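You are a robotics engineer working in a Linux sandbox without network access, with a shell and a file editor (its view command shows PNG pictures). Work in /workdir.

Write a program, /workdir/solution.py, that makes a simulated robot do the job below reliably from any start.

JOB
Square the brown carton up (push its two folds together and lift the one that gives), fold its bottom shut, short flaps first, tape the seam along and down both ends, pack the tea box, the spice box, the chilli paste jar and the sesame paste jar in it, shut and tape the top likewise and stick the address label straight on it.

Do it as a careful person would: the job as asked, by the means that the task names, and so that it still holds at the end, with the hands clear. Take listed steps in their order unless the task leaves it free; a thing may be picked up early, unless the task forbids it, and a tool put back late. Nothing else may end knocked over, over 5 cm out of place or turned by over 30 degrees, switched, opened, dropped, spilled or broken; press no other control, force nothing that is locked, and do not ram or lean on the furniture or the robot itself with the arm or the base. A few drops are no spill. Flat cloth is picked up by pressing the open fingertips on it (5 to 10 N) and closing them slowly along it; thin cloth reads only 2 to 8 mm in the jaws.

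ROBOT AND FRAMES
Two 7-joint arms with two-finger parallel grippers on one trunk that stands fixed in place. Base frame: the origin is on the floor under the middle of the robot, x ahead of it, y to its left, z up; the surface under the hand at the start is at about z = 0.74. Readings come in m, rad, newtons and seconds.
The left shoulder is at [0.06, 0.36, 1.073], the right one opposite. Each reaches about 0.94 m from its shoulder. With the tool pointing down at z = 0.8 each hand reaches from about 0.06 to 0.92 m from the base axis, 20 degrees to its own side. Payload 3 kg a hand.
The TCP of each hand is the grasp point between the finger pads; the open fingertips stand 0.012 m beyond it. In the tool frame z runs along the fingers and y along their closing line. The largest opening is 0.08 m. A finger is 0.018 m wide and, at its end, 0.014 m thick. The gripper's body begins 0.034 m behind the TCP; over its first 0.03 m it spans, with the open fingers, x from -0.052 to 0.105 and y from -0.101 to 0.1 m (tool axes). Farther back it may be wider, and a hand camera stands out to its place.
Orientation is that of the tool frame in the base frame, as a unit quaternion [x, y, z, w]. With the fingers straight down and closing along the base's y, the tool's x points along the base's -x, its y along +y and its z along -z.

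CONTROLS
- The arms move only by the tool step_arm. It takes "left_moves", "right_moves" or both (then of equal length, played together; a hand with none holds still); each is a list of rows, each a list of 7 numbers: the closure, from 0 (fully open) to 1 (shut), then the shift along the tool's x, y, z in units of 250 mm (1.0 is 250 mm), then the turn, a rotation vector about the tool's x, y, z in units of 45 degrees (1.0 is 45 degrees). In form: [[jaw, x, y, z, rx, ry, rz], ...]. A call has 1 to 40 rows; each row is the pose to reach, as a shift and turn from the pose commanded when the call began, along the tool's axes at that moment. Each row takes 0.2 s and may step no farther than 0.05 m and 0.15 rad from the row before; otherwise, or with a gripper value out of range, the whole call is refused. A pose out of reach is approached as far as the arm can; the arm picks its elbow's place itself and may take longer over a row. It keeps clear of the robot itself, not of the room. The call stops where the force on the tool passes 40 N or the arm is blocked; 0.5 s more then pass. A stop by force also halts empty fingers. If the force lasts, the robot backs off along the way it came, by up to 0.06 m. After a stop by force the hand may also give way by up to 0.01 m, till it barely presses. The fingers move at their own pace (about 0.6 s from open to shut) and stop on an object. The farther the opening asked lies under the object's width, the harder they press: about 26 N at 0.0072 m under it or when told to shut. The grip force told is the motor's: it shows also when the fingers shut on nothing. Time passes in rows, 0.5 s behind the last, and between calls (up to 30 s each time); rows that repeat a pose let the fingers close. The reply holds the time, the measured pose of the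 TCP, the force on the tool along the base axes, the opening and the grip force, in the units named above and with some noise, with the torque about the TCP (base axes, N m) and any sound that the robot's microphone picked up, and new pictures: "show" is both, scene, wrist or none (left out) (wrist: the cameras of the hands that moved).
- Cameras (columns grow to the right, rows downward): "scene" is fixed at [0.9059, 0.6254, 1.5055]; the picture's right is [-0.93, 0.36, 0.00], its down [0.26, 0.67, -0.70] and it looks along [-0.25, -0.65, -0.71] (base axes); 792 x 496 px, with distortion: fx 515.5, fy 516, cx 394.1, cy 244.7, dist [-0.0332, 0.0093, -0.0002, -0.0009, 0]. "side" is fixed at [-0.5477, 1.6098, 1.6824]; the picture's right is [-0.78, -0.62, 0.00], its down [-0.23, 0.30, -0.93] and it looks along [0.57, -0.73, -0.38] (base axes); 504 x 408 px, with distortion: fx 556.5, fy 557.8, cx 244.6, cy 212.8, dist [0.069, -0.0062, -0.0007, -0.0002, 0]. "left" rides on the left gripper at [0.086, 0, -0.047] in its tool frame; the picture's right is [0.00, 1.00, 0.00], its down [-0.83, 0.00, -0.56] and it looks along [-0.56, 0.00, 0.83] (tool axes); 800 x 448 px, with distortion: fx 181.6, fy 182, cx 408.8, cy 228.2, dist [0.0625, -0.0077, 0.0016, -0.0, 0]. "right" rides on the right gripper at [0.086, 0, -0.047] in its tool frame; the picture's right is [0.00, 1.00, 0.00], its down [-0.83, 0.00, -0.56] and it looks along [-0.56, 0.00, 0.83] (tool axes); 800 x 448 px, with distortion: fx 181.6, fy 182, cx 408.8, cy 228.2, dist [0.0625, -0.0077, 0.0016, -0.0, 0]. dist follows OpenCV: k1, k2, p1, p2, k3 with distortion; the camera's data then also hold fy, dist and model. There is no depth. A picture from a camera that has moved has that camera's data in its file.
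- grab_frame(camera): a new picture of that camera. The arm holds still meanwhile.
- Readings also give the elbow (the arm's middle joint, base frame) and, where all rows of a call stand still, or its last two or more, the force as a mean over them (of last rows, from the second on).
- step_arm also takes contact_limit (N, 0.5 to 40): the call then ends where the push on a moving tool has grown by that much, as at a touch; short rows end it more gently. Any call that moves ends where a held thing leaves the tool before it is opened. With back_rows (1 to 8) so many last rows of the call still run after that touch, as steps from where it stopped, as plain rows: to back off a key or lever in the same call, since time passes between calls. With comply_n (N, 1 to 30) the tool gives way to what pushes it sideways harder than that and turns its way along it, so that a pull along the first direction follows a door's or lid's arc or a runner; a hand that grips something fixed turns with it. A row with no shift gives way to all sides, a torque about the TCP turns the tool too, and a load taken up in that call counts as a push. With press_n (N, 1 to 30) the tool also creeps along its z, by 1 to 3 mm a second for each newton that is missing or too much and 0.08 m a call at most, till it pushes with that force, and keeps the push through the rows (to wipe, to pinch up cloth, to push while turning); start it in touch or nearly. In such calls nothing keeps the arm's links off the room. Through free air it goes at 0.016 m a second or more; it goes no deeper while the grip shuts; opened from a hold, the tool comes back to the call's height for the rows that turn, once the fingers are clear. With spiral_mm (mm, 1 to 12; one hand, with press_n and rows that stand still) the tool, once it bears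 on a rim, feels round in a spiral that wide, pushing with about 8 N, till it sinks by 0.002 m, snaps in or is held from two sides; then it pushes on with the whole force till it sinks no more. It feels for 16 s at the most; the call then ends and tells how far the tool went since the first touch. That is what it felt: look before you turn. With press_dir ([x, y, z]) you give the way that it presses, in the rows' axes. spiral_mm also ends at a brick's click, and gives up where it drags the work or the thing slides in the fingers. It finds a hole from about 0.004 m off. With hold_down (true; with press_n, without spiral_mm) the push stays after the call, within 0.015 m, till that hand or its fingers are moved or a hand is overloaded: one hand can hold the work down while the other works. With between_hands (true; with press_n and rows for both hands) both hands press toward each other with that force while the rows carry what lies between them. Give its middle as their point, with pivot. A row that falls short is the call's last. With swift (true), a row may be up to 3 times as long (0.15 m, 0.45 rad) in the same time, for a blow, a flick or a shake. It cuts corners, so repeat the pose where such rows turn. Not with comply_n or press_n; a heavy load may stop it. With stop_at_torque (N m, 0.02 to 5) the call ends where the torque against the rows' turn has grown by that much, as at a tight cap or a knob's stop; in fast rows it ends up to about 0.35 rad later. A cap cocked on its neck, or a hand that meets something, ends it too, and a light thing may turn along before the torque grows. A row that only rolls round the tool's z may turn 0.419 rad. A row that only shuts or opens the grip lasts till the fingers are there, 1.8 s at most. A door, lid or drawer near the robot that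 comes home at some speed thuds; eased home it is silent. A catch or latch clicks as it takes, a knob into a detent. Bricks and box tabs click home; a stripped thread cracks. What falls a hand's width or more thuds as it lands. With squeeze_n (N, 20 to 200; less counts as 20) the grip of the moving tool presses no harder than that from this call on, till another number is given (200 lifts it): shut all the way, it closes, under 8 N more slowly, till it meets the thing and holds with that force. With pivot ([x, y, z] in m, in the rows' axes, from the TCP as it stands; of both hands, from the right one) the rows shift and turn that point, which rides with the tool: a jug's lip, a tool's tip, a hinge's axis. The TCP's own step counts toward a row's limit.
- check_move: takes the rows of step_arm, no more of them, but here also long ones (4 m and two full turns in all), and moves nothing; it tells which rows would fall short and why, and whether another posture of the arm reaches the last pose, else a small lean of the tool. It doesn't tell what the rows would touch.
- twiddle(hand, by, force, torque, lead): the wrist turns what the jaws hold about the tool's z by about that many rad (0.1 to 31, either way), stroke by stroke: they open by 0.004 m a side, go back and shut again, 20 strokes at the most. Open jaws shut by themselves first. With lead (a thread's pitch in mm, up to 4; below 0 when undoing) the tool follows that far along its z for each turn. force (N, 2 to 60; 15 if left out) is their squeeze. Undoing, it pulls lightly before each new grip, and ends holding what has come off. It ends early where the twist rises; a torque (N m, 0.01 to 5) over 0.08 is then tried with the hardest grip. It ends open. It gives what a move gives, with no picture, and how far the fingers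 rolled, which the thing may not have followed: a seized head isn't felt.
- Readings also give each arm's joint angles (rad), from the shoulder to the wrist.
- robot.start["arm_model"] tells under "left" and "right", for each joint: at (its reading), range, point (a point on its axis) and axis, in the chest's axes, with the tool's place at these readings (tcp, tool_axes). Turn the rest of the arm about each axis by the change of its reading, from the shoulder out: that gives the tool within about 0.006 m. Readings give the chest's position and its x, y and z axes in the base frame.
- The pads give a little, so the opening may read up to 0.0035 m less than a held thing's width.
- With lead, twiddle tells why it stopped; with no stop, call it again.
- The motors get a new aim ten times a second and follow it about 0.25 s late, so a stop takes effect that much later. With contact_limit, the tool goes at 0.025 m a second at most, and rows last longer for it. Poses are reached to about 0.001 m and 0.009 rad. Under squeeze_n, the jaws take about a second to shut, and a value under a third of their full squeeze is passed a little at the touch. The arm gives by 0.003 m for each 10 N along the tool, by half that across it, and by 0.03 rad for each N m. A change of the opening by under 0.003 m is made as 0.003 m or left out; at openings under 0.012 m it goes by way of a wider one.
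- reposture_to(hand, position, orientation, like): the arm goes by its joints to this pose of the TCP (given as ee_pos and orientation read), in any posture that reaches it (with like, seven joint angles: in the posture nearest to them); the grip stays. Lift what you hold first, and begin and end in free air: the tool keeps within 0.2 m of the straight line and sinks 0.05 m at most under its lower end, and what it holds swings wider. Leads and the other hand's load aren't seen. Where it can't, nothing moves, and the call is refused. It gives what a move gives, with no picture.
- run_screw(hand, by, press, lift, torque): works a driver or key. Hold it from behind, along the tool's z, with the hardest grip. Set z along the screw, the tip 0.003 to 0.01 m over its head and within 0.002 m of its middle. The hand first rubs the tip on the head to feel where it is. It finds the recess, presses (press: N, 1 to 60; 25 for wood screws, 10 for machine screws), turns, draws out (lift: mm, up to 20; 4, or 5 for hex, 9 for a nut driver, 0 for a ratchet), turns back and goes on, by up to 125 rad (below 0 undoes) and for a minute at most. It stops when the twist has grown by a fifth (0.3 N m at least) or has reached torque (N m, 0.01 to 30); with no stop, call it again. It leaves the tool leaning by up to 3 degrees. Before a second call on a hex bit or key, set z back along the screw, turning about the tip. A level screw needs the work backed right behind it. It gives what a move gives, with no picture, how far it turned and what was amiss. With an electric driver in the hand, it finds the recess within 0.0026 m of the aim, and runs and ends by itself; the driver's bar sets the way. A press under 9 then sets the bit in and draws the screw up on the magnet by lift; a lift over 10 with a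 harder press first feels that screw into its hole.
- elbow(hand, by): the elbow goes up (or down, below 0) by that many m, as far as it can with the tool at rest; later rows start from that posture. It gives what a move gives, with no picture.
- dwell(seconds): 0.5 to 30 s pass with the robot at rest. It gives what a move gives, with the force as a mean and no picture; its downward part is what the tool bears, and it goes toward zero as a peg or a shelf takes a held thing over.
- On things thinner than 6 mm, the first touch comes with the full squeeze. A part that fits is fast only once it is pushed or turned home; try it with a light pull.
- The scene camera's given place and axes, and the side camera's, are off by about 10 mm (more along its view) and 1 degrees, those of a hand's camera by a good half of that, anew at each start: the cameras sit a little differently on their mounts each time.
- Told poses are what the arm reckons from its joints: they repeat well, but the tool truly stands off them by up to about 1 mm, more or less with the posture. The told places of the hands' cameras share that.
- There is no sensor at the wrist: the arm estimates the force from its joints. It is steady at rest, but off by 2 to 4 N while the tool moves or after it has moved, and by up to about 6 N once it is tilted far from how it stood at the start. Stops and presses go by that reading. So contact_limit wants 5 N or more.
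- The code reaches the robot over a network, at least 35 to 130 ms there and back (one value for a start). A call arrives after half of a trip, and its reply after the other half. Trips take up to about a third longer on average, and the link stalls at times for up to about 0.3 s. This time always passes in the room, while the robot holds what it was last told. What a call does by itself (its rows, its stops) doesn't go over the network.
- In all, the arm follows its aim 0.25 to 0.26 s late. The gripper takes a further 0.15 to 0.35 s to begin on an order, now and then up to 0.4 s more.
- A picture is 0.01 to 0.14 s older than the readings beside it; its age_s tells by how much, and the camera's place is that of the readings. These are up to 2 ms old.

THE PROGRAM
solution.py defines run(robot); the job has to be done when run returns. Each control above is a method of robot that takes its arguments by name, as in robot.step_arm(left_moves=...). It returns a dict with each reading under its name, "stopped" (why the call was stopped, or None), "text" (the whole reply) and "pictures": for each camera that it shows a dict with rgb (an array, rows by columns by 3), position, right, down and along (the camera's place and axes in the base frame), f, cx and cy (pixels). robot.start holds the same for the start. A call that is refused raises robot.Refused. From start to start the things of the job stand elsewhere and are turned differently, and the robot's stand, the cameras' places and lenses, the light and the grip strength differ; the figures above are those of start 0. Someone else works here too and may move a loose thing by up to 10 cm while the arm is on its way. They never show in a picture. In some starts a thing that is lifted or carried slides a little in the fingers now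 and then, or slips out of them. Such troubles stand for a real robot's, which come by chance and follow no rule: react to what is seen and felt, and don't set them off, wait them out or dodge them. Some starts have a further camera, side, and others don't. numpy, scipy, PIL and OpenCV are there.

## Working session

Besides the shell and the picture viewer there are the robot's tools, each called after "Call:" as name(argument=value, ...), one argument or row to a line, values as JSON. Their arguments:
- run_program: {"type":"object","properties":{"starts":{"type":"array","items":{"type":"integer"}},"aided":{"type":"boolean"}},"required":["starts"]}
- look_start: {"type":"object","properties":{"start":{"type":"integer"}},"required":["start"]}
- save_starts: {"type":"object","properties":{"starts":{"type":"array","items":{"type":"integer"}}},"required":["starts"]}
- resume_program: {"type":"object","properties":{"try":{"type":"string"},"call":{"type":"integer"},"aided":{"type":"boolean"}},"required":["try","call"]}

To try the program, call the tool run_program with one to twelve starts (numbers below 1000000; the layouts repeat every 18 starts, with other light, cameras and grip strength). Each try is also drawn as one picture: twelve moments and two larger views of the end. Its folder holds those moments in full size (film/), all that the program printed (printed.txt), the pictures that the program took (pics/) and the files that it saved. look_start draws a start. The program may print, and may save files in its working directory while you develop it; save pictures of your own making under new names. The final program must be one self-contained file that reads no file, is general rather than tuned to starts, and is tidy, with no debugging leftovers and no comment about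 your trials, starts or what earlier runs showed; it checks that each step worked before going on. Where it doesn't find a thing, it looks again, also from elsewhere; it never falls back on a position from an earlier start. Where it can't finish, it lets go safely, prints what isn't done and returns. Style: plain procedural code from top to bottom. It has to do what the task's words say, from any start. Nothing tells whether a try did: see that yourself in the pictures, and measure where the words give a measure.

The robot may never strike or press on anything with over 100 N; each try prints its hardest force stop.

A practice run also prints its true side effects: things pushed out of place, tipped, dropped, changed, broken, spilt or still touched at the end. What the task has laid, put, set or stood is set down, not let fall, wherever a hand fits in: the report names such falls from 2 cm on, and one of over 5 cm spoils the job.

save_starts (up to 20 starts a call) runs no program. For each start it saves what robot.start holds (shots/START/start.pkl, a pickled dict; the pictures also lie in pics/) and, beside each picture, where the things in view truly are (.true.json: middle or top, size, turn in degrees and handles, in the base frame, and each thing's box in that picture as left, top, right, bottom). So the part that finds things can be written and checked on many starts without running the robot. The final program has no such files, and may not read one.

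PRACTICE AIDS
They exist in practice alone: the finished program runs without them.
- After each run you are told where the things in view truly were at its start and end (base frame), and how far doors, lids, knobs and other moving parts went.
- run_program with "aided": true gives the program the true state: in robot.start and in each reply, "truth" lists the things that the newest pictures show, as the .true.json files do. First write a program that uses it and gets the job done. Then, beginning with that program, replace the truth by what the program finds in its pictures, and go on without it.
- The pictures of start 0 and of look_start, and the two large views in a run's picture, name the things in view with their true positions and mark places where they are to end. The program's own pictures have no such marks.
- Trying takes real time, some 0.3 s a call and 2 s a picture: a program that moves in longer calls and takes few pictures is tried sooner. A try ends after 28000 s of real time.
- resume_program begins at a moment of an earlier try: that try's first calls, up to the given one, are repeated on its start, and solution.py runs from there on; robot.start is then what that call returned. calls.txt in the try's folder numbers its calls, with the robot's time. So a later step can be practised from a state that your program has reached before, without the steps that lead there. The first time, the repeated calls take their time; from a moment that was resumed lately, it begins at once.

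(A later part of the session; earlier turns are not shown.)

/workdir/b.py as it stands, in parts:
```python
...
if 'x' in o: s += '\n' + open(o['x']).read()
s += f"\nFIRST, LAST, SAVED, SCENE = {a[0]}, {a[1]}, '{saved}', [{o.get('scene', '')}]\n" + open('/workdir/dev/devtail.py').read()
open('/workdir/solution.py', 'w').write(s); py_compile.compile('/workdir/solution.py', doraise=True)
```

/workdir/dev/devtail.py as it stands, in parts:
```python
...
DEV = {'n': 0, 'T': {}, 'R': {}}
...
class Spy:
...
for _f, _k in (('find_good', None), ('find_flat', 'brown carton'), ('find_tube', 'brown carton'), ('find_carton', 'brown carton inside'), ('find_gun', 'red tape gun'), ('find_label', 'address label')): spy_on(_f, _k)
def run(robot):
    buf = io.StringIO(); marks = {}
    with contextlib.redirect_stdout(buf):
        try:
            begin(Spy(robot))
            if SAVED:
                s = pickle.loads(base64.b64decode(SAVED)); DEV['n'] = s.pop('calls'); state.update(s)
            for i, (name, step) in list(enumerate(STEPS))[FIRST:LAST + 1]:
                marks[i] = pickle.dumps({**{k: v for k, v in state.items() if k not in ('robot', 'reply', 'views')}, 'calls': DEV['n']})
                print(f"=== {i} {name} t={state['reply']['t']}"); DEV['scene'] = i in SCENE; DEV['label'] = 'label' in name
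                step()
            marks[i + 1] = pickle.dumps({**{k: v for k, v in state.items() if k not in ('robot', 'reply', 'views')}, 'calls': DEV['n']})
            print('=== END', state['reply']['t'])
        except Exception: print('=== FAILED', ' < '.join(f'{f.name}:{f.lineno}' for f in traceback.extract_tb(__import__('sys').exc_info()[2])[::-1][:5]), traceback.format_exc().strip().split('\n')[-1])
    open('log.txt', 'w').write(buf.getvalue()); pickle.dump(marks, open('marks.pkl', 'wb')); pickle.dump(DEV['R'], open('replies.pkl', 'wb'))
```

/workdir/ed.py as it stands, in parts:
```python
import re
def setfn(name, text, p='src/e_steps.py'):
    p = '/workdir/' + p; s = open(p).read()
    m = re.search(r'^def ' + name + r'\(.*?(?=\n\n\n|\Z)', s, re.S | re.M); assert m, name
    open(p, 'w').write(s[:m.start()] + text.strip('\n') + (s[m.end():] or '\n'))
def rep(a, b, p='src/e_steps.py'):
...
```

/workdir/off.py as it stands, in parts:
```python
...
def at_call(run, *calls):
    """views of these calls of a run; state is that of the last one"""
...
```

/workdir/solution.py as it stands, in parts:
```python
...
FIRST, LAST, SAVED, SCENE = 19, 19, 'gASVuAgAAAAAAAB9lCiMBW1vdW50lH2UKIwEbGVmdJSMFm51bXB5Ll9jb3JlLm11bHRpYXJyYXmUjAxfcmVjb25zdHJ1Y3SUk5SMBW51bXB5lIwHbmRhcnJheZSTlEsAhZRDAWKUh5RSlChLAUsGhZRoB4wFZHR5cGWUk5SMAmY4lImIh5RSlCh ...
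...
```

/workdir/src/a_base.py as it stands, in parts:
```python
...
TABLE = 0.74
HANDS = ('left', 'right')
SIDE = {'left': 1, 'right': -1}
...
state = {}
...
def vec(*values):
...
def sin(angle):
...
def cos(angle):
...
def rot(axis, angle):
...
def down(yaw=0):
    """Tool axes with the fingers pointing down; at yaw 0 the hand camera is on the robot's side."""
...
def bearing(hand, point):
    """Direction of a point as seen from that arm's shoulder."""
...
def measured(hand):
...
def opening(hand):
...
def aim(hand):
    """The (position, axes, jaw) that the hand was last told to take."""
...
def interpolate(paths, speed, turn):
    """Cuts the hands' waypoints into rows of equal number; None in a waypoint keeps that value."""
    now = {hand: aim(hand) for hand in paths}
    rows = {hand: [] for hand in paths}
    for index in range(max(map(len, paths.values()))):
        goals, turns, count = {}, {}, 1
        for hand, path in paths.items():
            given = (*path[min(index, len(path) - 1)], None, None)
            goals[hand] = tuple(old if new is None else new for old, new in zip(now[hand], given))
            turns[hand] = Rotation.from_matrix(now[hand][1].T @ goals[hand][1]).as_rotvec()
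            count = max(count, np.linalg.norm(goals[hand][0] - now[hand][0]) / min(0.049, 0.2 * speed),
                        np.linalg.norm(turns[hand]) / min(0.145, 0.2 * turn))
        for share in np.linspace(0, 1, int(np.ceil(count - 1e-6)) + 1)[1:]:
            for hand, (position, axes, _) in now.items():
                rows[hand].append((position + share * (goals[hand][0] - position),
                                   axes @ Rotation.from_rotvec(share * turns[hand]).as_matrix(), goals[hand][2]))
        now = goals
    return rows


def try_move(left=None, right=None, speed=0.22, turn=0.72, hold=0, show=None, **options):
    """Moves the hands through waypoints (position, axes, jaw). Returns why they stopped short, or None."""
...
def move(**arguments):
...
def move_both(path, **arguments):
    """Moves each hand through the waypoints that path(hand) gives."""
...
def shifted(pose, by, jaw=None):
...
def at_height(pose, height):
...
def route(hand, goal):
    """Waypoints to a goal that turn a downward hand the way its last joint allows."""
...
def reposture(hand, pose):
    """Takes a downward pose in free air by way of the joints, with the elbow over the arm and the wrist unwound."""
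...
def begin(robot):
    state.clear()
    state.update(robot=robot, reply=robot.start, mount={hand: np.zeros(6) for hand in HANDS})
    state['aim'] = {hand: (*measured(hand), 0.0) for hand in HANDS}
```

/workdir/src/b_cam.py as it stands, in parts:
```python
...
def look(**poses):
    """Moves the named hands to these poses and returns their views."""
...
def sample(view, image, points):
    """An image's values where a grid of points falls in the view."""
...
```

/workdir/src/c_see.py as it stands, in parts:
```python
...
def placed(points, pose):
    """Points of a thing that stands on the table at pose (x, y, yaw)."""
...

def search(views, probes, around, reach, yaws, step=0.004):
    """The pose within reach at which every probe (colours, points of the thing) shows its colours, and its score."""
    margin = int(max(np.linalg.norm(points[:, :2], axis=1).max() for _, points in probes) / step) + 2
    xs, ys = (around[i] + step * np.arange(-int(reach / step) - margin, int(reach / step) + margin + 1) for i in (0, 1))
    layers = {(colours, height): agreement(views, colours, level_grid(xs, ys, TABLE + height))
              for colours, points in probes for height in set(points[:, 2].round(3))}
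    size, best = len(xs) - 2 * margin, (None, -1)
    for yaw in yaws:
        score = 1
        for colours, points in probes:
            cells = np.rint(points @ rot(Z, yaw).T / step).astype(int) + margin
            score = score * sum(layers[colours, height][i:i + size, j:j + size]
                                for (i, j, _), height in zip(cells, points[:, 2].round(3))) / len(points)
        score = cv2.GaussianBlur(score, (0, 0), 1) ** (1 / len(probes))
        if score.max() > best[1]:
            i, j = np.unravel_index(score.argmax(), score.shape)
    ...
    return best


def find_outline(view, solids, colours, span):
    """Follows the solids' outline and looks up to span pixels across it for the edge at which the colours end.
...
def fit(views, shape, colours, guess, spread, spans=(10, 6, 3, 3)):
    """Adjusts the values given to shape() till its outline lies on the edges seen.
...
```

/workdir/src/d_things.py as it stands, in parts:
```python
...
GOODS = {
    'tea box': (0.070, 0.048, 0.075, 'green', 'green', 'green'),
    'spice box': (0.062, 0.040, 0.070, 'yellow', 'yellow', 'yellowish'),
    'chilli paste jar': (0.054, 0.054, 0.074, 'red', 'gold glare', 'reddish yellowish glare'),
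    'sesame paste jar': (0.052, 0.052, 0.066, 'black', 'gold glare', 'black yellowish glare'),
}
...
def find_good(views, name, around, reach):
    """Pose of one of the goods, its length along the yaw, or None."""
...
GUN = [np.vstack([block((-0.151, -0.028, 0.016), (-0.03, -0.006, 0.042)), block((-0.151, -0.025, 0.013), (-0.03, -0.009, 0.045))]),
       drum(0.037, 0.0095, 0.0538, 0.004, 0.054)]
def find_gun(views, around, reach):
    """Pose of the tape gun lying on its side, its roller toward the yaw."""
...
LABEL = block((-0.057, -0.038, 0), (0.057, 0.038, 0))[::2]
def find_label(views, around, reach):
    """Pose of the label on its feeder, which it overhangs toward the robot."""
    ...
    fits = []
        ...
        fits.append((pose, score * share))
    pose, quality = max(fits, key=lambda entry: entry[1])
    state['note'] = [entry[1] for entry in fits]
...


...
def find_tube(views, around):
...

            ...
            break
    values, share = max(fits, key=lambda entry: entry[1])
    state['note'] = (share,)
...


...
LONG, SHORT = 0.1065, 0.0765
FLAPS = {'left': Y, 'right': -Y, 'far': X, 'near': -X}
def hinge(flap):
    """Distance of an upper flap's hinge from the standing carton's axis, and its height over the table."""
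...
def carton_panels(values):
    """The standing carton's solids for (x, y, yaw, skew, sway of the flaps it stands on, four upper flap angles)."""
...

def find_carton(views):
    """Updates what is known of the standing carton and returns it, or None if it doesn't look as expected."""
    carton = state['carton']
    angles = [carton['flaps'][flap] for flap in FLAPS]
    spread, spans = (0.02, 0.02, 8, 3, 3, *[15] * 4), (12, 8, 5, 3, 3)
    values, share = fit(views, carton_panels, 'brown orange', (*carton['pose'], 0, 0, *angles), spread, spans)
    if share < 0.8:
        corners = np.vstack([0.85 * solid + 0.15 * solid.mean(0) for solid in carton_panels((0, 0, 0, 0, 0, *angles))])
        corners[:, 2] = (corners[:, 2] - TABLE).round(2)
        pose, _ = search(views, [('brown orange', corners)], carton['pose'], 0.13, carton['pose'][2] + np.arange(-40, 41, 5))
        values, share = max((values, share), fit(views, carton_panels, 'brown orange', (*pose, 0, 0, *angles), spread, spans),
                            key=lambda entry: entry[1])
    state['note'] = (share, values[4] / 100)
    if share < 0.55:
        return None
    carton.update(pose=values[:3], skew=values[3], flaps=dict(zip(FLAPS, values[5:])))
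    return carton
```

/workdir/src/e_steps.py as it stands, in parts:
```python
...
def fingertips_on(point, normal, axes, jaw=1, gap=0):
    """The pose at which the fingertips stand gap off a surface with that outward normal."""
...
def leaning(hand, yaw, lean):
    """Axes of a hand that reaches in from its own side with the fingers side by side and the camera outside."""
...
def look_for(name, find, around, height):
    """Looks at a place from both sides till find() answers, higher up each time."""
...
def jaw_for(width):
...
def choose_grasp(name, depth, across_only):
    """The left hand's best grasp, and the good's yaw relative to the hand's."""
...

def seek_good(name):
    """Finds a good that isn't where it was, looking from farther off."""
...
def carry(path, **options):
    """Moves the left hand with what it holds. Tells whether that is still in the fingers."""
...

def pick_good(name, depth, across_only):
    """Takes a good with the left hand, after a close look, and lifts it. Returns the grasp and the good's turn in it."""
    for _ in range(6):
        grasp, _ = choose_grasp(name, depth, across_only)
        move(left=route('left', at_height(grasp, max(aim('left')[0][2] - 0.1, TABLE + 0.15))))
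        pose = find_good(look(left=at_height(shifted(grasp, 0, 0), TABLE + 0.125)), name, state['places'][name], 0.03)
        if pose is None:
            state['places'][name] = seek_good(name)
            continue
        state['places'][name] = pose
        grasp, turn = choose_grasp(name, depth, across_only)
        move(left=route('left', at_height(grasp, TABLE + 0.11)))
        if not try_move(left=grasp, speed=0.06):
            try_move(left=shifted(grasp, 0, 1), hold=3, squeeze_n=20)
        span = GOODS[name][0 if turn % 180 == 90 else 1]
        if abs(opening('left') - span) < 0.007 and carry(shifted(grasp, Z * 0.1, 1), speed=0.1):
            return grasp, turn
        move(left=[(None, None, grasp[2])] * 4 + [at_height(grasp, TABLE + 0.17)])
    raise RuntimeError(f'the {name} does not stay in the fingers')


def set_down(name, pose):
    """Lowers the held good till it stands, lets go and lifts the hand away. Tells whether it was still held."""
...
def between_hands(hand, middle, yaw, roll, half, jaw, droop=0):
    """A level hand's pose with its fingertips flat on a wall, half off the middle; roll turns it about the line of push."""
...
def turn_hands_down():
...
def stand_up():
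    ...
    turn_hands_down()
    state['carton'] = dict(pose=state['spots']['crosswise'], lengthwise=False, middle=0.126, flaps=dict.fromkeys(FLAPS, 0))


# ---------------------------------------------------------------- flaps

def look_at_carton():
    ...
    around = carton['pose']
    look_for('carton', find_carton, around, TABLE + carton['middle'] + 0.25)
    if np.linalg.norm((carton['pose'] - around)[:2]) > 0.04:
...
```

View /workdir/pics/a.jpg

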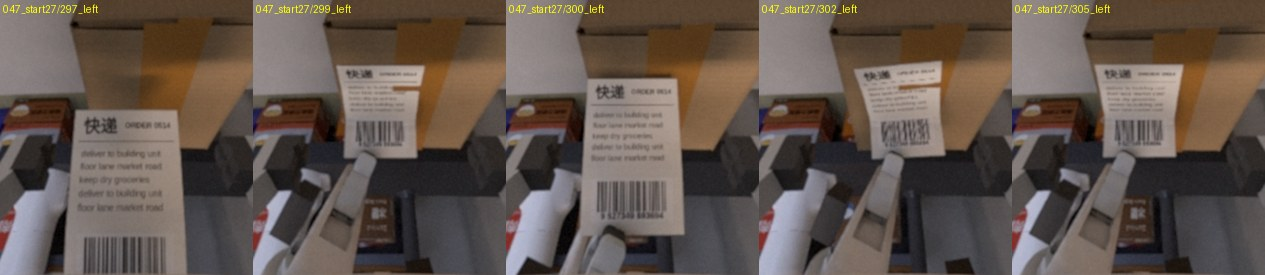

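```bash
cd /workdir && python3 - <<'E'
from ed import *
import re
A='src/a_base.py'; D='src/d_things.py'
rep("""            count = max(count, np.linalg.norm(goals[hand][0] - now[hand][0]) / min(0.049, 0.2 * speed),""",
"""            pace = min(speed, 0.12 if goals[hand][0][2] < TABLE + 0.07 else 0.245)
            count = max(count, np.linalg.norm(goals[hand][0] - now[hand][0]) / (0.2 * pace),""",A)

setfn('find_carton','''def find_carton(views):
    """Updates what is known of the standing carton and returns it, or None if it doesn't look as expected."""
    carton = state['carton']

    def refined(guess):
        return fit(views, carton_panels, 'brown orange', guess, (0.02, 0.02, 8, 3, 3, *[15] * 4), (12, 8, 5, 3, 3))

    def support(guess):
        outlines = [find_outline(view, carton_panels(guess), 'brown orange', 3) for view in views]
        return sum(2 * len(edge) - tried for edge, tried in outlines)

    shape = 0, 0, *(carton['flaps'][flap] for flap in FLAPS)
    values, share = refined((*carton['pose'], *shape))
    if share < 0.8:
        corners = np.vstack([0.85 * solid + 0.15 * solid.mean(0) for solid in carton_panels((0, 0, 0, *shape))])
        corners[:, 2] = (corners[:, 2] - TABLE).round(2)
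        pose, _ = search(views, [('brown orange', corners)], carton['pose'], 0.15, carton['pose'][2] + np.arange(-85, 86, 5))
        values, share = best_of([(values, share), refined((*pose, *shape))])
    for index in range(5, 9):
        trials = [np.where(np.arange(9) == index, angle, values) for angle in range(-60, 85, 8)]
        trial, points = best_of([(trial, support(trial)) for trial in trials])
        if points > support(values) + 10:
            values, share = refined(trial)
    state['note'] = (share, values[4] / 100)
    if share < 0.7:
        return None
    carton.update(pose=values[:3], skew=values[3], flaps=dict(zip(FLAPS, values[5:])))
    return carton
''',D)
rep("values, share = max(fits, key=lambda entry: entry[1])","values, share = best_of(fits)",D)
rep("pose, quality = max(fits, key=lambda entry: entry[1])","pose, quality = best_of(fits)",D)
rep('''def search(views''','''def best_of(candidates):
    return max(candidates, key=lambda candidate: candidate[1])


def search(views''','src/c_see.py')

s=open('src/e_steps.py').read()
s=s[:s.index('# ---------------------------------------------------------------- flaps')]
open('src/e_steps.py','w').write(s.rstrip()+'\n')
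setfn('seek_good','''def seek(hand, name, find):
    """Finds a thing that isn't where it was, looking from farther off and from several sides."""
    around = state['places'][name]
    beyond = np.linalg.norm(around[:2] - [0.06, 0.36 * SIDE[hand]]) - 0.7
    for back, yaw in ((0.05, 0), (0.12, -60), (0.12, 50)):
        spot = vec(*around[:2], 1.08) - rot(Z, bearing(hand, around)) @ X * max(back, beyond)
        pose = find(look(**{hand: (spot, down(yaw * SIDE[hand]), 0)}), around)
        if pose is not None:
            state['places'][name] = pose
            return
    raise RuntimeError(f'the {name} is not to be found')
''')
setfn('pick_good','''def pick_good(name, depth, across_only):
    """Takes a good with the left hand, after a close look, and lifts it. Returns the grasp and the good's turn in it."""
    for _ in range(6):
        grasp, _ = choose_grasp(name, depth, across_only)
        move(left=route('left', at_height(grasp, max(aim('left')[0][2] - 0.1, TABLE + 0.15))))
        pose = find_good(look(left=at_height(shifted(grasp, 0, 0), TABLE + 0.125)), name, state['places'][name], 0.03)
        if pose is None:
            seek('left', name, lambda views, around: find_good(views, name, around, 0.3))
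            continue
        state['places'][name] = pose
        grasp, turn = choose_grasp(name, depth, across_only)
        move(left=route('left', at_height(grasp, TABLE + 0.11)))
        if not try_move(left=grasp, speed=0.06):
            try_move(left=shifted(grasp, 0, 1), hold=3, squeeze_n=20)
        span = GOODS[name][0 if turn % 180 == 90 else 1]
        if abs(opening('left') - span) < 0.007 and carry(shifted(grasp, Z * 0.1, 1), speed=0.1):
            return grasp, turn
        move(left=[(None, None, grasp[2])] * 4 + [at_height(grasp, TABLE + 0.17)])
    raise RuntimeError(f'the {name} does not stay in the fingers')
''')
rep('''            state['places'][name] = seek_good(name)
        else:''','''            seek('left', name, lambda views, around: find_good(views, name, around, 0.3))
        else:''')
rep("""    state['carton'] = dict(pose=state['spots']['crosswise'], lengthwise=False, middle=0.126, flaps=dict.fromkeys(FLAPS, 0))
""","""    state['carton'] = dict(pose=state['spots']['crosswise'], lengthwise=False, middle=0.126, flaps=dict.fromkeys(FLAPS, 0))
    look_at_carton()
""")
E
cat > src/f_flaps.py <<'E'


# ---------------------------------------------------------------- flaps

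def look_at_carton():
    carton = state['carton']
    around = carton['pose']
    look_for('carton', find_carton, around, TABLE + carton['middle'] + 0.25)
    if np.linalg.norm((carton['pose'] - around)[:2]) > 0.04:
        look_for('carton', find_carton, carton['pose'], TABLE + carton['middle'] + 0.25)
    return carton


def check_flaps(flaps, expected, tolerance):
    state['carton']['flaps'].update(dict.fromkeys(flaps, expected))
    angles = look_at_carton()['flaps']
    for flap in flaps:
        if abs(angles[flap] - expected) > tolerance:
            raise RuntimeError(f'the {flap} flap stands at {angles[flap]:.0f} degrees')


def stands_at(spot):
    miss = state['carton']['pose'] - state['spots'][spot]
    return np.linalg.norm(miss[:2]) < 0.015 and abs(miss[2]) < 4


def on_carton(x, y, z):
    """A point given from the middle of the standing carton's shut upper face."""
    return placed((x, y, state['carton']['middle'] + 0.0527 + z), state['carton']['pose'])


def on_flap(flap, angle, radius, axes, jaw=1, gap=0, inside=False):
    """The pose at which the fingertips touch a flap that is bent inward by angle."""
    distance, height = hinge(flap)
    outward = rot(Z, state['carton']['pose'][2]) @ FLAPS[flap]
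    point = placed(Z * height, state['carton']['pose']) + outward * (distance - radius * sin(angle)) + Z * radius * cos(angle)
    return fingertips_on(point, (outward * cos(angle) + Z * sin(angle)) * (-1 if inside else 1), axes, jaw, gap + 0.0017)


def lift_hands():
    move_both(lambda hand: at_height(aim(hand), max(aim(hand)[0][2], on_carton(0, 0, 0.11)[2])))


def fold_short_flaps():
    """Folds both upright short flaps in at once, past flat, so that they stay more than half shut."""
    carton = state['carton']

    def push(hand, angle, gap=0, beyond=0):
        axes = rot(Z, carton['pose'][2]) @ rot(X, -SIDE[hand] * np.interp(angle, (90, 125), (42, 32))) @ down()
        return on_flap(hand, angle, beyond + np.interp(angle, (60, 135), (0.05, 0.032)), axes, gap=gap)

    start = min(carton['flaps'][hand] for hand in HANDS)
    move_both(lambda hand: push(hand, min(start, 10), 0.03, 0.05))
    move_both(lambda hand: [push(hand, start, 0.02)] + [push(hand, angle) for angle in np.linspace(start, 118, 12)], speed=0.07, hold=8)
    move_both(lambda hand: [push(hand, angle, 0.003) for angle in np.linspace(118, 35, 7)], speed=0.1)
    lift_hands()
    check_flaps(HANDS, 62, 22)


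def spread_flaps():
    """Bends the left and right flaps out to make room for the hand. Bent farther, they would not stay shut later."""
    carton = state['carton']

    def push(hand, angle, gap=0, radius=0.06):
        return on_flap(hand, angle, radius, leaning(hand, carton['pose'][2], 12), gap=gap, inside=True)

    start = max(carton['flaps'][hand] for hand in HANDS)
    move_both(lambda hand: push(hand, start, 0.015, 0.1))
    move_both(lambda hand: [push(hand, start, 0.015)] + [push(hand, angle) for angle in np.linspace(start, -103, 12)], speed=0.08, hold=5)
    move_both(lambda hand: [push(hand, angle, 0.003) for angle in np.linspace(-103, -35, 7)], speed=0.1)
    lift_hands()
    check_flaps(HANDS, -54, 15)


def gather_flaps(flaps, peak):
    """Sweeps two facing flaps, which are spread, up and inward to the peak angle."""
    carton = state['carton']
    yaw = carton['pose'][2] - 90 * ('far' in flaps)

    def push(hand, angle, gap=0, beyond=0):
        flap = flaps[HANDS.index(hand)]
        lean = np.interp(angle, (-60, 60), (-18, 12) if flap == 'far' else (15, 30))
        return on_flap(flap, angle, beyond + np.interp(angle, (20, 100), (0.06, 0.043)), leaning(hand, yaw, lean), gap=gap)

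    start = min(0, *(carton['flaps'][flap] for flap in flaps)) - 16
    move_both(lambda hand: route(hand, at_height(push(hand, start, 0, 0.025), on_carton(0, 0, 0.12)[2])))
    move_both(lambda hand: [push(hand, start, 0, 0.025)] + [push(hand, angle) for angle in np.linspace(start, peak, 18)], speed=0.06, hold=8)
    move_both(lambda hand: [push(hand, angle, 0.003) for angle in np.linspace(peak, peak / 2 - 25, 6)], speed=0.1)
    lift_hands()
    check_flaps(flaps, 0.72 * peak - 16, 20)


def turn_carton(spot):
    """Gives the empty carton a quarter turn on the table by one of its upright long flaps."""
    carton = state['carton']
    lengthwise = spot != 'crosswise'
    flap, way = ('right', 1) if lengthwise else ('near', -1)
    if carton['lengthwise'] != lengthwise:
        order = ['far', 'left', 'near', 'right']
        carton.update(pose=carton['pose'] - Z * 90 * way, lengthwise=lengthwise,
                      flaps={order[(index + way) % 4]: carton['flaps'][name] for index, name in enumerate(order)})
    start, goal = carton['pose'], state['spots'][spot]
    (distance, height), angle = hinge(flap), carton['flaps'][flap]
    point = FLAPS[flap] * (distance - 0.055 * sin(angle)) + Z * (height + 0.055 * cos(angle))
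    axes = rot(np.cross(FLAPS[flap], Z), angle) @ down(135 + 45 * way)

    def pinch(share, rise, jaw):
        pose = start + (goal - start) * share
        return placed(point + Z * rise, pose), rot(Z, pose[2]) @ axes, jaw

    move(left=shifted(aim('left'), Y * 0.13), right=pinch(0, 0.06, 0.5))
    move(right=pinch(0, 0, 0.5), speed=0.1)
    move(right=pinch(0, 0, 1), hold=4, squeeze_n=200)
    if opening('right') < 0.0015:
        raise RuntimeError('the fingers missed the flap')
    move(right=[pinch(share, 0.001, 1) for share in np.linspace(0, 1, 20)])
    carton['pose'] = goal
    move(right=[pinch(1, 0, 0.5)] * 4 + [pinch(1, 0.06, 0.5)], speed=0.15)
    look_at_carton()
    push_carton(spot)


def push_carton(spot):
    """Slides the carton back to its place between the hands if it has strayed."""
    carton, goal = state['carton'], state['spots'][spot]

    def grip(hand, share, gap, rise=0):
        pose = carton['pose'] + (goal - carton['pose']) * share
        point = placed((0, SIDE[hand] * (hinge(hand)[0] + gap), carton['middle'] + 0.025 + rise), pose)
        return fingertips_on(point, rot(Z, pose[2]) @ Y * SIDE[hand], leaning(hand, pose[2], 62), 0)

    for _ in range(3):
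        if stands_at(spot):
            return
        move_both(lambda hand: grip(hand, 0, 0.035, 0.12))
        move_both(lambda hand: [grip(hand, 0, 0.02), grip(hand, 0, 0.006)], speed=0.08)
        move_both(lambda hand: [grip(hand, share, -0.001) for share in (0, *np.linspace(0, 1, 8), 1)], speed=0.04, turn=0.3)
        move_both(lambda hand: [grip(hand, 1, 0.006), grip(hand, 1, 0.02), grip(hand, 1, 0.035, 0.12)], speed=0.12)
        carton['pose'] = goal
        look_at_carton()
    raise RuntimeError('the carton does not stay in its place')


def fold_long_flaps():
    """Holds both short flaps flat with the left hand and folds the long flaps over them, the right one first.

    A long flap is started by its top edge, pressing down, as a push from the side would slide the carton away.
    """
    carton = state['carton']
    yaw = carton['pose'][2]

    def push(hand, angle, gap=0, beyond=0):
        lean = np.interp(angle, (5, 45), (35, 55))
        radius = beyond + np.interp(angle, (min(10, carton['flaps'][hand]), 14, 35, 90), (0.075, 0.072, 0.07, 0.045))
        return on_flap(hand, angle, radius, leaning(hand, yaw, lean), jaw=0, gap=gap - 0.0087 * max(0, cos(angle + lean)))

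    def sweep(hand):
        return [push(hand, angle) for angle in np.linspace(carton['flaps'][hand], 95, 18)]

    def ready(hand, beyond=0):
        return push(hand, carton['flaps'][hand], 0.025, beyond)

    press = fingertips_on(on_carton(0.033 * sin(carton['skew']), 0.033, -0.007), Z, leaning('left', yaw, 3), 0)
    move(left=shifted(press, Z * 0.1), right=ready('right', 0.04))
    move(left=press, right=ready('right'), speed=0.06)
    move(right=sweep('right'), speed=0.05, hold=2)
    move(left=[shifted(press, Z * 0.11), shifted(press, Z * 0.11 + Y * 0.05), ready('left', 0.04), ready('left')], speed=0.12)
    move(left=sweep('left'), speed=0.05, hold=10)
    move_both(lambda hand: [on_flap(hand, angle, 0.045, leaning(hand, yaw, 55), 0, 0.003) for angle in range(80, 20, -10)], speed=0.1)
    lift_hands()
    carton['flaps'].update(far=85, near=85)
    check_flaps(HANDS, 50, 20)


def turn_over():
    """Takes the carton between the hands by its long walls and turns it end over end onto its taped bottom."""
    carton, goal = state['carton'], state['spots']['lengthwise']
    start, end = placed(Z * 0.118, carton['pose']), placed(Z * 0.0625, goal)

    def grip(hand, middle, share, half=0.0745):
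        yaw = carton['pose'][2] + (goal[2] - carton['pose'][2]) * share
        return between_hands(hand, middle, yaw, 180 * share - 90, half, 0.2, 6)

    move_both(lambda hand: grip(hand, start + Z * 0.12, 0, 0.11))
    move_both(lambda hand: grip(hand, start, 0, 0.095), speed=0.08)
    move_both(lambda hand: grip(hand, start, 0), speed=0.03, hold=2)
    move_both(lambda hand: [grip(hand, start + Z * 0.06, 0), grip(hand, start + Z * 0.06, 0.5), grip(hand, end + Z * 0.08, 1)], speed=0.1, turn=0.6)
    move_both(lambda hand: grip(hand, end, 1), speed=0.05)
    move_both(lambda hand: [grip(hand, end, 1, 0.082), grip(hand, end, 1, 0.1), grip(hand, end + Z * 0.2, 1, 0.12)], speed=0.15)
    turn_hands_down()
    carton.update(pose=goal, middle=0.0527)
    check_flaps(FLAPS, 0, 30)


def pack_goods():
    """Stands the goods in the carton, a box and a jar on each short flap of its bottom."""
    carton = state['carton']
    slots = {'chilli paste jar': (0.042, -0.036), 'sesame paste jar': (-0.042, -0.036),
             'tea box': (-0.041, 0.033), 'spice box': (0.041, 0.033)}
    for name, (x, y) in slots.items():
        if name in state['packed']:
            continue
        height = GOODS[name][2]
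        depth = min(0.012, height - 0.063)
        grasp, turn = pick_good(name, depth, True)
        yaw = carton['pose'][2] - 90
        pose = (placed((x + y * sin(carton['skew']), y, 0.008 + height - depth), carton['pose']),
                rot(Z, yaw - state['places'][name][2] - turn) @ grasp[1], 1)
        move(left=[at_height(aim('left'), pose[0][2] + 0.17), *route('left', shifted(pose, Z * 0.17))])
        set_down(name, pose)
        state['places'][name] = vec(*pose[0][:2], yaw)
        state['packed'].add(name)
        look(left=(on_carton(0, -0.07, 0.09), down(yaw), 0))
        look_at_carton()
E
cat > src/g_tape.py <<'E'


# ---------------------------------------------------------------- taping

ROLLER = vec(0.1415, -0.051, 0.029)


def gun_grasp(pose):
    """The hand leans back so that the handle's end rests under the camera and the gun cannot swivel."""
    return placed((-0.05, -0.017, 0.029), pose), down(pose[2]) @ rot(Y, -15), 1


def holds_gun():
    return aim('right')[2] == 1 and 0.017 < opening('right') < 0.04


def pick_gun():
    """Takes the gun by its handle. Its place and axes in the hand are kept as state['held']."""
    position, axes, _ = gun_grasp((0, 0, 0))
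    state['held'] = axes.T @ (Z * TABLE - position), axes.T
    for _ in range(6):
        around = state['places']['tape gun']
        pose = find_gun(look(right=(placed((-0.075, -0.017, 0.17), around), down(around[2]), 0)), around, 0.13)
        if pose is None:
            seek('right', 'tape gun', lambda views, place: find_gun(views, place, 0.3))
            continue
        state['places']['tape gun'] = pose
        if np.linalg.norm((pose - around)[:2]) > 0.03:
            continue
        grasp = gun_grasp(pose)
        move(right=shifted(grasp, Z * 0.05, 0.4))
        if not try_move(right=shifted(grasp, 0, 0.4), speed=0.05):
            try_move(right=grasp, hold=4, squeeze_n=200)
            if abs(opening('right') - 0.022) < 0.005:
                state.setdefault('gun home', pose)
                if not try_move(right=shifted(grasp, Z * 0.15), speed=0.08) and holds_gun():
                    return
        move(right=[(None, None, 0.3)] * 4 + [shifted(grasp, Z * 0.15, 0.3)])
    raise RuntimeError('the tape gun could not be taken')


def roller_at(x, z, pitch):
    """The right hand's pose that brings the roller to that point over the seam, the gun pointing down by pitch."""
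    offset, turn = state['held']
    axes = rot(Z, state['carton']['pose'][2]) @ rot(Y, pitch) @ rot(X, 90) @ turn.T
    return on_carton(x, 0, z) - axes @ (offset + turn @ ROLLER), axes, 1


def inspect_gun():
    """Holds the gun over the carton and sees with the left camera how it sits in the right hand."""
    move(left=(on_carton(0.02, 0.2, 0.26), leaning('left', 0, 40), 0),
         right=[at_height(aim('right'), on_carton(0, 0, 0.2)[2]), shifted(roller_at(0.05, 0.1, 80), -Y * 0.15), roller_at(0.06, 0.09, 85)])
    views = look(left=aim('left'))
    views += look(left=(on_carton(-0.11, 0.11, 0.26), rot(Z, -25) @ rot(Y, -40) @ down(), 0))
    position, axes = measured('right')
    offset, turn = state['held']

    def held(values):
        return vec(values[0], 0, values[1]) + rot(Y, values[2]) @ offset, rot(Y, values[2]) @ turn

    def shape(values):
        return [position + (held(values)[0] + part @ held(values)[1].T) @ axes.T for part in GUN]

    values, share = fit(views, shape, 'reddish yellowish', np.zeros(3), (0.005, 0.005, 5), (14, 8, 4, 3))
    print('gun in hand', np.round(values * [1000, 1000, 1], 1), round(share, 2))
    state['held'] = held(values)
    if share < 0.4:
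        raise RuntimeError('the tape gun does not sit right in the hand')


def return_gun():
    offset, turn = state['held']
    home = state['places']['tape gun'] = state['gun home']
    axes = rot(Z, home[2]) @ turn.T
    pose = placed(Z * 0, home) - axes @ offset, axes, 1
    move(right=[at_height(pose, on_carton(0, 0, 0.15)[2]), shifted(pose, Z * 0.05)], speed=0.18)
    move(right=shifted(pose, Z * 0.012), speed=0.06)
    try_move(right=shifted(pose, Z * 0.001), speed=0.02, contact_limit=12)
    move(right=[(None, None, 0.4)] * 4 + [shifted(pose, Z * 0.05, 0.4)], speed=0.08)
    move(right=at_height(aim('right'), on_carton(0, 0, 0.12)[2]))
    del state['gun home']


def press_wall(end, z, pitch, bend):
    """Presses the roller on an end wall till the arm gives by about bend. Returns the roller's aim, from the middle."""
    x = LONG + 0.013 - bend
    for _ in range(3):
        move(right=roller_at(end * x, z, pitch), speed=0.02, hold=1)
        (position, axes), (offset, turn) = measured('right'), state['held']
        roller = (position + axes @ (offset + turn @ ROLLER) - on_carton(0, 0, 0)) @ rot(Z, state['carton']['pose'][2])
        missing = bend - (end * roller[0] - x)
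        if missing < 0.002:
            break
        x -= missing
    return x


def roll_tape():
    """Rolls the tape up the far end, along the seam and down the near end, while the left hand holds the carton."""
    yaw = state['carton']['pose'][2]

    def corner(end, reach, angle, pitch):
        return roller_at(end * (0.1025 + (reach - 0.1025) * cos(angle)), 0.015 * sin(angle) - 0.0057, pitch)

    on_seam = fingertips_on(on_carton(-0.07, 0, -0.006), Z, rot(Z, yaw) @ rot(Y, -3) @ down(), 0.35)
    move(left=shifted(on_seam, Z * 0.08), right=roller_at(0.135, 0.04, 90))
    move(left=on_seam, right=roller_at(0.13, -0.055, 95), speed=0.06)
    reach = press_wall(1, -0.055, 95, 0.0095)
    move(right=[corner(1, reach, angle, 95) for angle in (0, 30, 60, 90)] + [roller_at(0.035, 0.0093, 95)], speed=0.03)
    axes = rot(Z, yaw) @ rot(X, -55) @ down()
    astride = on_carton(0, 0.055, -0.008) - axes @ vec(0, -0.03, 0.0123), axes, 0.25
    move(left=[shifted(on_seam, Z * 0.07), shifted(on_seam, vec(0, 0.16, 0.07)), shifted(astride, vec(0, 0.05, 0.07)), shifted(astride, Z * 0.04)])
    move(left=astride, speed=0.04)
    move(right=corner(-1, 0.12, 90, 70), speed=0.04)
    move(right=[corner(-1, 0.12, angle, 31 + angle * 0.43) for angle in range(80, -1, -10)], speed=0.1)
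    reach = press_wall(-1, -0.004, 31, 0.007)
    move(right=roller_at(0.002 - reach, -0.055, 31), speed=0.03)
    for pitches in (range(36, 57, 5), (60, 64)):
        move(right=[roller_at(-reach - 0.001, -0.055, pitch) for pitch in pitches], speed=0.1, hold=1)
        if 'snap' in state['reply']['text']:
            break
    move(right=[roller_at(-0.14, -0.055, 56), roller_at(-0.14, 0.06, 50)], speed=0.12)
    move(left=[shifted(astride, Z * 0.03), shifted(astride, vec(0, 0.08, 0.12))])
    move(right=shifted(roller_at(0, 0.1, 40), -Y * 0.15))


def tape_is_whole():
    """Looks at both ends and tells whether the tape, which is more orange than the card, shows all the way."""
    yaw = state['carton']['pose'][2]
    views = look(left=(on_carton(0.13, 0, 0.09), down(yaw - 180), 0), right=(on_carton(-0.14, 0, 0.09), down(yaw), 0))
    contrasts = []
    for view, end in zip(views, (1, -1)):
        line = [(0.108, z) for z in np.linspace(-0.044, -0.014, 5)] + [(x, 0) for x in np.linspace(0.096, 0, 10)]
        points = np.array([[on_carton(end * x, y, z) for y in (-0.009, 0.009, -0.05, 0.05)] for x, z in line])
        rgb = sample(view, cv2.GaussianBlur(view['rgb'], (0, 0), 1), points) + 3
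        warmth = np.log(rgb[..., 0] / rgb[..., 2])
        contrasts += list(warmth[:, :2].min(1) - warmth[:, 2:].mean(1))
    print('tape', ' '.join('%d' % (10 * max(0, c)) for c in contrasts))
    return min(contrasts) > 0.18


def tape_seam():
    push_carton('taping')
    pick_gun()
    inspect_gun()
    roll_tape()
    return_gun()
    check_flaps(HANDS, 88, 20)
    if not tape_is_whole():
        raise RuntimeError('the tape has gaps')
    look_at_carton()


# ---------------------------------------------------------------- the label

# From the label's middle to the right hand's grasp point, and from the seam to the label's middle on the carton.
LABEL_GRIP, LABEL_ASIDE = vec(-0.059, 0.018, 0), 0.032


def holding_label(along, point, yaw, slope, jaw=1):
    """The right hand's pose that brings a spot on the unbent label's middle line to that point.

    The hand reaches in a little from the left, as the gun may lie before the feeder.
    """
    frame = rot(Z, yaw) @ rot(Y, slope)
    return point + frame @ (LABEL_GRIP - X * along), frame @ rot(Z, -25) @ rot(Y, -90) @ down(90), jaw


def pick_label():
    """Pinches the label's overhanging end and peels it off the feeder."""
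    for _ in range(3):
        around = state['places']['label']
        pose = find_label(look(right=(placed((-0.06, 0, 0.17), around), down(around[2]) @ rot(Y, -25), 0)), around, 0.03)
        if pose is not None:
            break
        seek('right', 'label', lambda views, place: find_label(views, place, 0.2))
    else:
        raise RuntimeError('the label is not to be seen on its feeder')
    state['places']['label'] = pose

    def pinch(inset, rise, jaw):
        return holding_label(-0.046, placed((inset - 0.057, 0, 0.075 + rise), pose), pose[2], 40, jaw)

    move(right=pinch(-0.014, 0.1, 0.6))
    move(right=[pinch(-0.014, -0.002, 0.6), pinch(0.013, -0.002, 0.6)], speed=0.05)
    move(right=[pinch(0.013, 0.007, 0.85)] * 5 + [pinch(0.015, 0.015, 1)], hold=5, squeeze_n=200)
    move(right=pinch(0.021, 0.08, 1), speed=0.05)
    move(right=pinch(0, 0.2, 1))


def bent_label(pose):
    """The strips of the label that lies with its far end on the carton and curves up to the fingers."""
    slopes = np.clip(np.degrees((np.arange(0.5, 6) * 0.019 - 0.035) / 0.064), 0, 56)
    line = np.cumsum([vec(0.057, 0, 0.1054)] + [vec(-cos(slope), 0, sin(slope)) * 0.019 for slope in slopes], 0)
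    return [placed([point + Y * y for point in pair for y in (-0.038, 0.038)], pose) for pair in zip(line, line[1:])]


def lay_label():
    """Lays the label's free end on the carton, and lifts and lays it anew till the left camera sees it lie straight."""
    yaw = state['carton']['pose'][2]
    goal, shift = vec(*on_carton(0, LABEL_ASIDE, 0)[:2], yaw), np.zeros(3)

    def hold(chord, rise=0):
        pose, slope = goal + shift, 62 - chord / 4
        length = 0.116 * (1 - np.radians(slope - chord) ** 2 / 4)
        return holding_label(LABEL_GRIP[0], placed((0.057 - length * cos(chord), 0, 0.1054 + rise + length * sin(chord)), pose), pose[2], slope)

    move(left=(on_carton(0.1, 0.2, 0.17), down(yaw - 160), 0), right=hold(55, 0.04))
    for attempt in range(3):
        move(right=[hold(55, 0.012)] + [hold(chord) for chord in range(55, 24, -5)], speed=0.04)
        views = look(left=(on_carton(0.09, LABEL_ASIDE, 0.09), down(yaw - 180) @ rot(Y, -10), 0))
        seen, share = best_of([fit(views, bent_label, 'grey', goal + vec(0, 0.001, 1) * turn, (0.01, 0.01, 10), (12, 8, 4, 3))
                               for turn in (0, -12, 12)])
        miss = seen - goal
        print('label lies', np.round(miss * [1000, 1000, 1], 1), round(share, 2))
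        if share < 0.35:
            raise RuntimeError('the label is not in the fingers')
        if attempt == 2 or abs(miss[1]) < 0.005 and abs(miss[2]) < 2.5:
            return
        move(right=[hold(chord) for chord in range(30, 56, 5)] + [hold(55, 0.02)], speed=0.04)
        shift -= miss * [0, 1, 1]


def rub_label():
    """Holds the label's far end down, lets go of the near end and rubs all of it on with the back of a fingertip."""
    yaw = state['carton']['pose'][2]

    def touch(x, y, z, lean):
        return fingertips_on(on_carton(x, LABEL_ASIDE + y, z), Z, rot(Z, yaw) @ lean @ down(-180))

    away, aside = rot(Y, 20), rot(X, -30)
    move(left=[touch(0.06, 0, 0.07, away)] * 4 + [touch(0.038, 0, 0.025, away)], speed=0.1)
    move(left=touch(0.038, 0, -0.002, away), speed=0.03, hold=2)
    move(right=shifted(aim('right'), 0, 0.85), hold=3)
    move(right=shifted(aim('right'), rot(Z, yaw) @ vec(-0.04, 0, 0.01)), speed=0.02)
    move(right=shifted(aim('right'), vec(-0.03, -0.25, 0.12)))
    move(left=[touch(0.038, 0, 0.015, away), touch(0.046, -0.012, 0.01, aside)], speed=0.05)
    for y in (-0.012, -0.038, 0.014):
        move(left=[touch(x, y, z, aside) for x, z in ((0.046, 0.006), (0.046, -0.0025), (-0.05, -0.0025), (-0.05, 0.006))], speed=0.04)
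    lift_hands()


def stick_label():
    pick_label()
    lay_label()
    rub_label()
    yaw = look_at_carton()['pose'][2]
    goal = vec(*on_carton(0, LABEL_ASIDE, 0)[:2], yaw)
    views = look(left=(on_carton(0, 0, 0.1), down(yaw - 90), 0), right=shifted(aim('right'), -Y * 0.1))
    seen, share = fit(views, lambda pose: [placed(LABEL + Z * 0.1054, pose)], 'grey', goal, (0.01, 0.01, 10), (16, 8, 4, 3))
    print('label stuck', np.round((seen - goal) * [1000, 1000, 1], 1), round(share, 2))
    if share < 0.7 or abs(seen[2] - yaw) > 5:
        raise RuntimeError('the label does not lie flat and straight')


# ---------------------------------------------------------------- the job

def clear_hands():
    """Puts down what the hands hold, opens them and takes them up and aside."""
    if aim('left')[2] == 1 and opening('left') > 0.03:
        try_move(left=at_height(aim('left'), TABLE + 0.05), contact_limit=7)
    try_move(left=[(None, None, min(aim('left')[2], jaw_for(opening('left') + 0.009)))] * 3 + [at_height(aim('left'), 1.06)[:2]], speed=0.12)
    if holds_gun():
        try_move(right=shifted(aim('right'), Z * 0.1), speed=0.08)
        try_move(left=shifted(aim('left'), Y * 0.1), right=shifted(roller_at(0, 0.14, 60), -Y * 0.15), speed=0.1)
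        return_gun()
    try_move(right=[(None, None, min(aim('right')[2], 0.8))] * 3 + [at_height(aim('right'), 1.06)[:2]], speed=0.12)
    for hand in HANDS:
        reposture(hand, (vec(0.55, 0.36 * SIDE[hand], 1.1), leaning(hand, 0, 12), 0))


STEPS = [
    ('find the things', survey),
    ('stand the goods aside', clear_goods),
    ('bring the carton to the working place', slide_flat),
    ('square the carton up', square_up),
    ('stand the carton bottom up', stand_up),
    ("fold the bottom's short flaps", fold_short_flaps),
    ('turn the carton lengthwise', lambda: turn_carton('taping')),
    ("fold the bottom's long flaps", fold_long_flaps),
    ('tape the bottom', tape_seam),
    ('turn the carton over', turn_over),
    ('turn the carton crosswise', lambda: turn_carton('crosswise')),
    ("spread the top's short flaps", spread_flaps),
    ('turn the carton lengthwise', lambda: turn_carton('taping')),
    ("spread the top's long flaps", spread_flaps),
    ('pack the goods', pack_goods),
    ("fold the top's short flaps", lambda: gather_flaps(('far', 'near'), 106)),
    ("raise the top's long flaps", lambda: gather_flaps(HANDS, 2)),
    ("fold the top's long flaps", fold_long_flaps),
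    ('tape the top', tape_seam),
    ('stick the label on', stick_label),
]


def attempt(step, robot):
    """Runs a step and returns what went wrong, or None."""
    try:
        step()
    except (RuntimeError, robot.Refused) as trouble:
        return str(trouble) or 'a move was refused'
    return None


def run(robot):
    begin(robot)
    for index, (name, step) in enumerate(STEPS):
        trouble = attempt(step, robot)
        for _ in range(2):
            if trouble:
                print(f'Trying again to {name}: {trouble}.')
                trouble = attempt(clear_hands, robot) or 'carton' in state and attempt(look_at_carton, robot) or attempt(step, robot)
        if trouble:
            print(f'Could not {name}: {trouble}. Not done:', '; '.join(name for name, _ in STEPS[index:]) + '.')
            break
    else:
        print('The carton is packed, taped and labelled.')
    attempt(clear_hands, robot)
E
python3 - <<'E'
import sys; sys.path.insert(0,'/workdir')
from ed import *
rep("mount={hand: np.zeros(6) for hand in HANDS})","mount={hand: np.zeros(6) for hand in HANDS}, packed=set())",'src/a_base.py')
s=open('/workdir/dev/devtail.py').read()
s=s[:s.index('def run(robot):')]+'''real_run, real_begin = run, begin
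def run(robot):
    buf = io.StringIO(); marks = {}
    def mark(i): marks.setdefault(i, pickle.dumps({**{k: v for k, v in state.items() if k not in ('robot', 'reply', 'views')}, 'calls': DEV['n']}))
    def dev_begin(robot):
        real_begin(robot)
        if SAVED:
            s = pickle.loads(base64.b64decode(SAVED)); DEV['n'] = s.pop('calls'); state.update(s)
    def wrapped(i, name, step):
        def go():
            mark(i); print(f"=== {i} {name} t={state['reply']['t']}"); DEV['scene'] = i in SCENE; DEV['label'] = 'label' in name
            try: step()
            except Exception:
                print('failed', ' < '.join(f'{f.name}:{f.lineno}' for f in traceback.extract_tb(__import__('sys').exc_info()[2])[::-1][:4]), traceback.format_exc().strip().split('\\n')[-1][:100]); raise
            mark(i + 1)
        return go
    globals()['begin'] = dev_begin
    STEPS[:] = [(name, wrapped(i, name, step)) for i, (name, step) in enumerate(STEPS)][FIRST:LAST + 1]
    with contextlib.redirect_stdout(buf):
        try: real_run(Spy(robot))
        except Exception: print('crashed', traceback.format_exc())
    open('log.txt', 'w').write(buf.getvalue()); pickle.dump(marks, open('marks.pkl', 'wb')); pickle.dump(DEV['R'], open('replies.pkl', 'wb'))
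'''
open('/workdir/dev/devtail.py','w').write(s)
E
sed -i 's/\[a-e\]_/[a-g]_/' off.py
cat > sm.sh <<'E'
#!/bin/bash
# sm.sh RUN : troubles of every start of a run
for d in $(ls -d /workdir/runs/$1* | sort -V); do echo "## $(basename $d)"; awk '/^=== /{s=$2} /stopped|thud|leant|out of reach|left the|crack|^[a-zA-Z]|None|False/{ if ($0 !~ /changed by as much|^Trying/) print s": "$0}' $d/log.txt | sed 's/  */ /g; s/ |C.*//; s/ q-\?[0-9][^ ]* el[^ ]*//g; s/Not done.*//; /tape [0-9]/s/ \([0-9]\)[0-9]*/\1/g' | cut -c1-${2:-170} | head -${3:-14}; done
E
chmod +x sm.sh
cat > /tmp/t.py <<'E'
exec(open('/workdir/off.py').read())
for run,n in (('042',236),('038',196),('038',201),('037',131),('037',158),('041',119)):
    views=at_call(run,n)
    for prior in (None,0,60,-54):
        import copy; c=copy.deepcopy(state['carton'])
        if prior is not None: state['carton']['flaps'].update(left=prior,right=prior)
        t=time.time(); r=find_carton(views); print(run,n,prior,r and (r['pose'],[round(v) for v in r['flaps'].values()]),round(state['note'][0],2),round(time.time()-t,1)); state['carton']=c
views=at_call('047',248); goal=vec(*on_carton(0,.033,0)[:2],state['carton']['pose'][2])
for n in (248,251,254,249):
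    views=at_call('047',n); print(n,[(v-goal,round(s,2)) for v,s in [fit(views, bent_label, 'grey', goal + vec(0, 0.001, 1) * turn, (0.01, 0.01, 10), (12, 8, 4, 3)) for turn in (0,-12,12)]])
E
python3 /tmp/t.py; python3 b.py 0 19
```

```text
042 236 None (array([0.6177, 0.0119, 6.9242]), [49, 38, 76, 71]) 0.86 2.4
042 236 0 (array([0.6177, 0.0118, 6.9679]), [49, 38, 76, 73]) 0.86 1.2
042 236 60 (array([0.6176, 0.0119, 7.0195]), [53, 38, 76, 72]) 0.75 1.8
042 236 -54 (array([0.6177, 0.0118, 6.9681]), [49, 38, 76, 72]) 0.86 2.4
038 196 None (array([ 0.6033,  0.0295, -3.9939]), [-54, -54, 56, 55]) 0.94 1.4
038 196 0 (array([ 0.6033,  0.0294, -3.9737]), [-54, -54, 39, 55]) 0.94 1.7
038 196 60 (array([ 0.6033,  0.0294, -4.0037]), [-54, -54, 32, 27]) 0.94 1.8
038 196 -54 (array([ 0.6033,  0.0295, -3.9955]), [-54, -54, 56, 55]) 0.94 0.9
038 201 None (array([ 0.6029,  0.0299, -4.1114]), [-16, -16, 55, 57]) 0.92 1.0
038 201 0 (array([ 0.6029,  0.0299, -4.1227]), [-16, -16, 55, 57]) 0.92 0.9
038 201 60 (array([ 0.603 ,  0.0297, -4.1511]), [-16, -16, 30, 22]) 0.92 1.9
038 201 -54 (array([ 0.6029,  0.0298, -4.1235]), [-16, -16, 56, 60]) 0.92 1.2
037 131 None (array([0.6277, 0.1641, 0.7178]), [0, -4, -1, 0]) 0.78 1.4
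037 131 0 (array([0.6276, 0.1641, 0.7435]), [0, -4, -1, 0]) 0.8 0.9
037 131 60 (array([0.6277, 0.1641, 0.7758]), [0, -4, -1, 0]) 0.81 1.7
037 131 -54 (array([0.6278, 0.1641, 0.7948]), [-1, -3, 0, 0]) 0.81 2.0
037 158 None None 0.23 2.3
037 158 0 None 0.19 2.5
037 158 60 None 0.25 3.5
037 158 -54 None 0.2 2.4
041 119 None (array([0.5674, 0.0289, 2.0834]), [78, 79, 83, 83]) 0.96 1.5
041 119 0 (array([0.5674, 0.0289, 2.0712]), [77, 79, 83, 83]) 0.97 2.6
041 119 60 (array([0.5675, 0.0289, 2.0273]), [78, 79, 83, 83]) 0.96 1.8
041 119 -54 (array([0.5674, 0.0289, 2.0832]), [77, 79, 83, 83]) 0.96 3.6
248 [(array([ 0.0039,  0.0017, -0.2143]), np.float64(0.84)), (array([ 0.0039,  0.0017, -0.2323]), np.float64(0.84)), (array([ 0.0039,  0.0017, -0.2018]), np.float64(0.83))]
251 [(array([ 0.0041, -0.0156,  8.1899]), np.float64(0.86)), (array([ 0.0041, -0.0156,  8.1794]), np.float64(0.86)), (array([0.0034, 0.0151, 4.9726]), np.float64(0.29))]
254 [(array([ 0.0042,  0.0016, -0.0878]), np.float64(0.8)), (array([ 0.0042,  0.0016, -0.1474]), np.float64(0.79)), (array([ 0.0042,  0.0016, -0.0207]), np.float64(0.79))]
249 [(array([-0.0113, -0.0088,  6.0762]), np.float64(0.2)), (array([-0.0115, -0.009 ,  5.7952]), np.float64(0.2)), (array([-0.0107,  0.0194, -0.4401]), np.float64(0.17))]
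```

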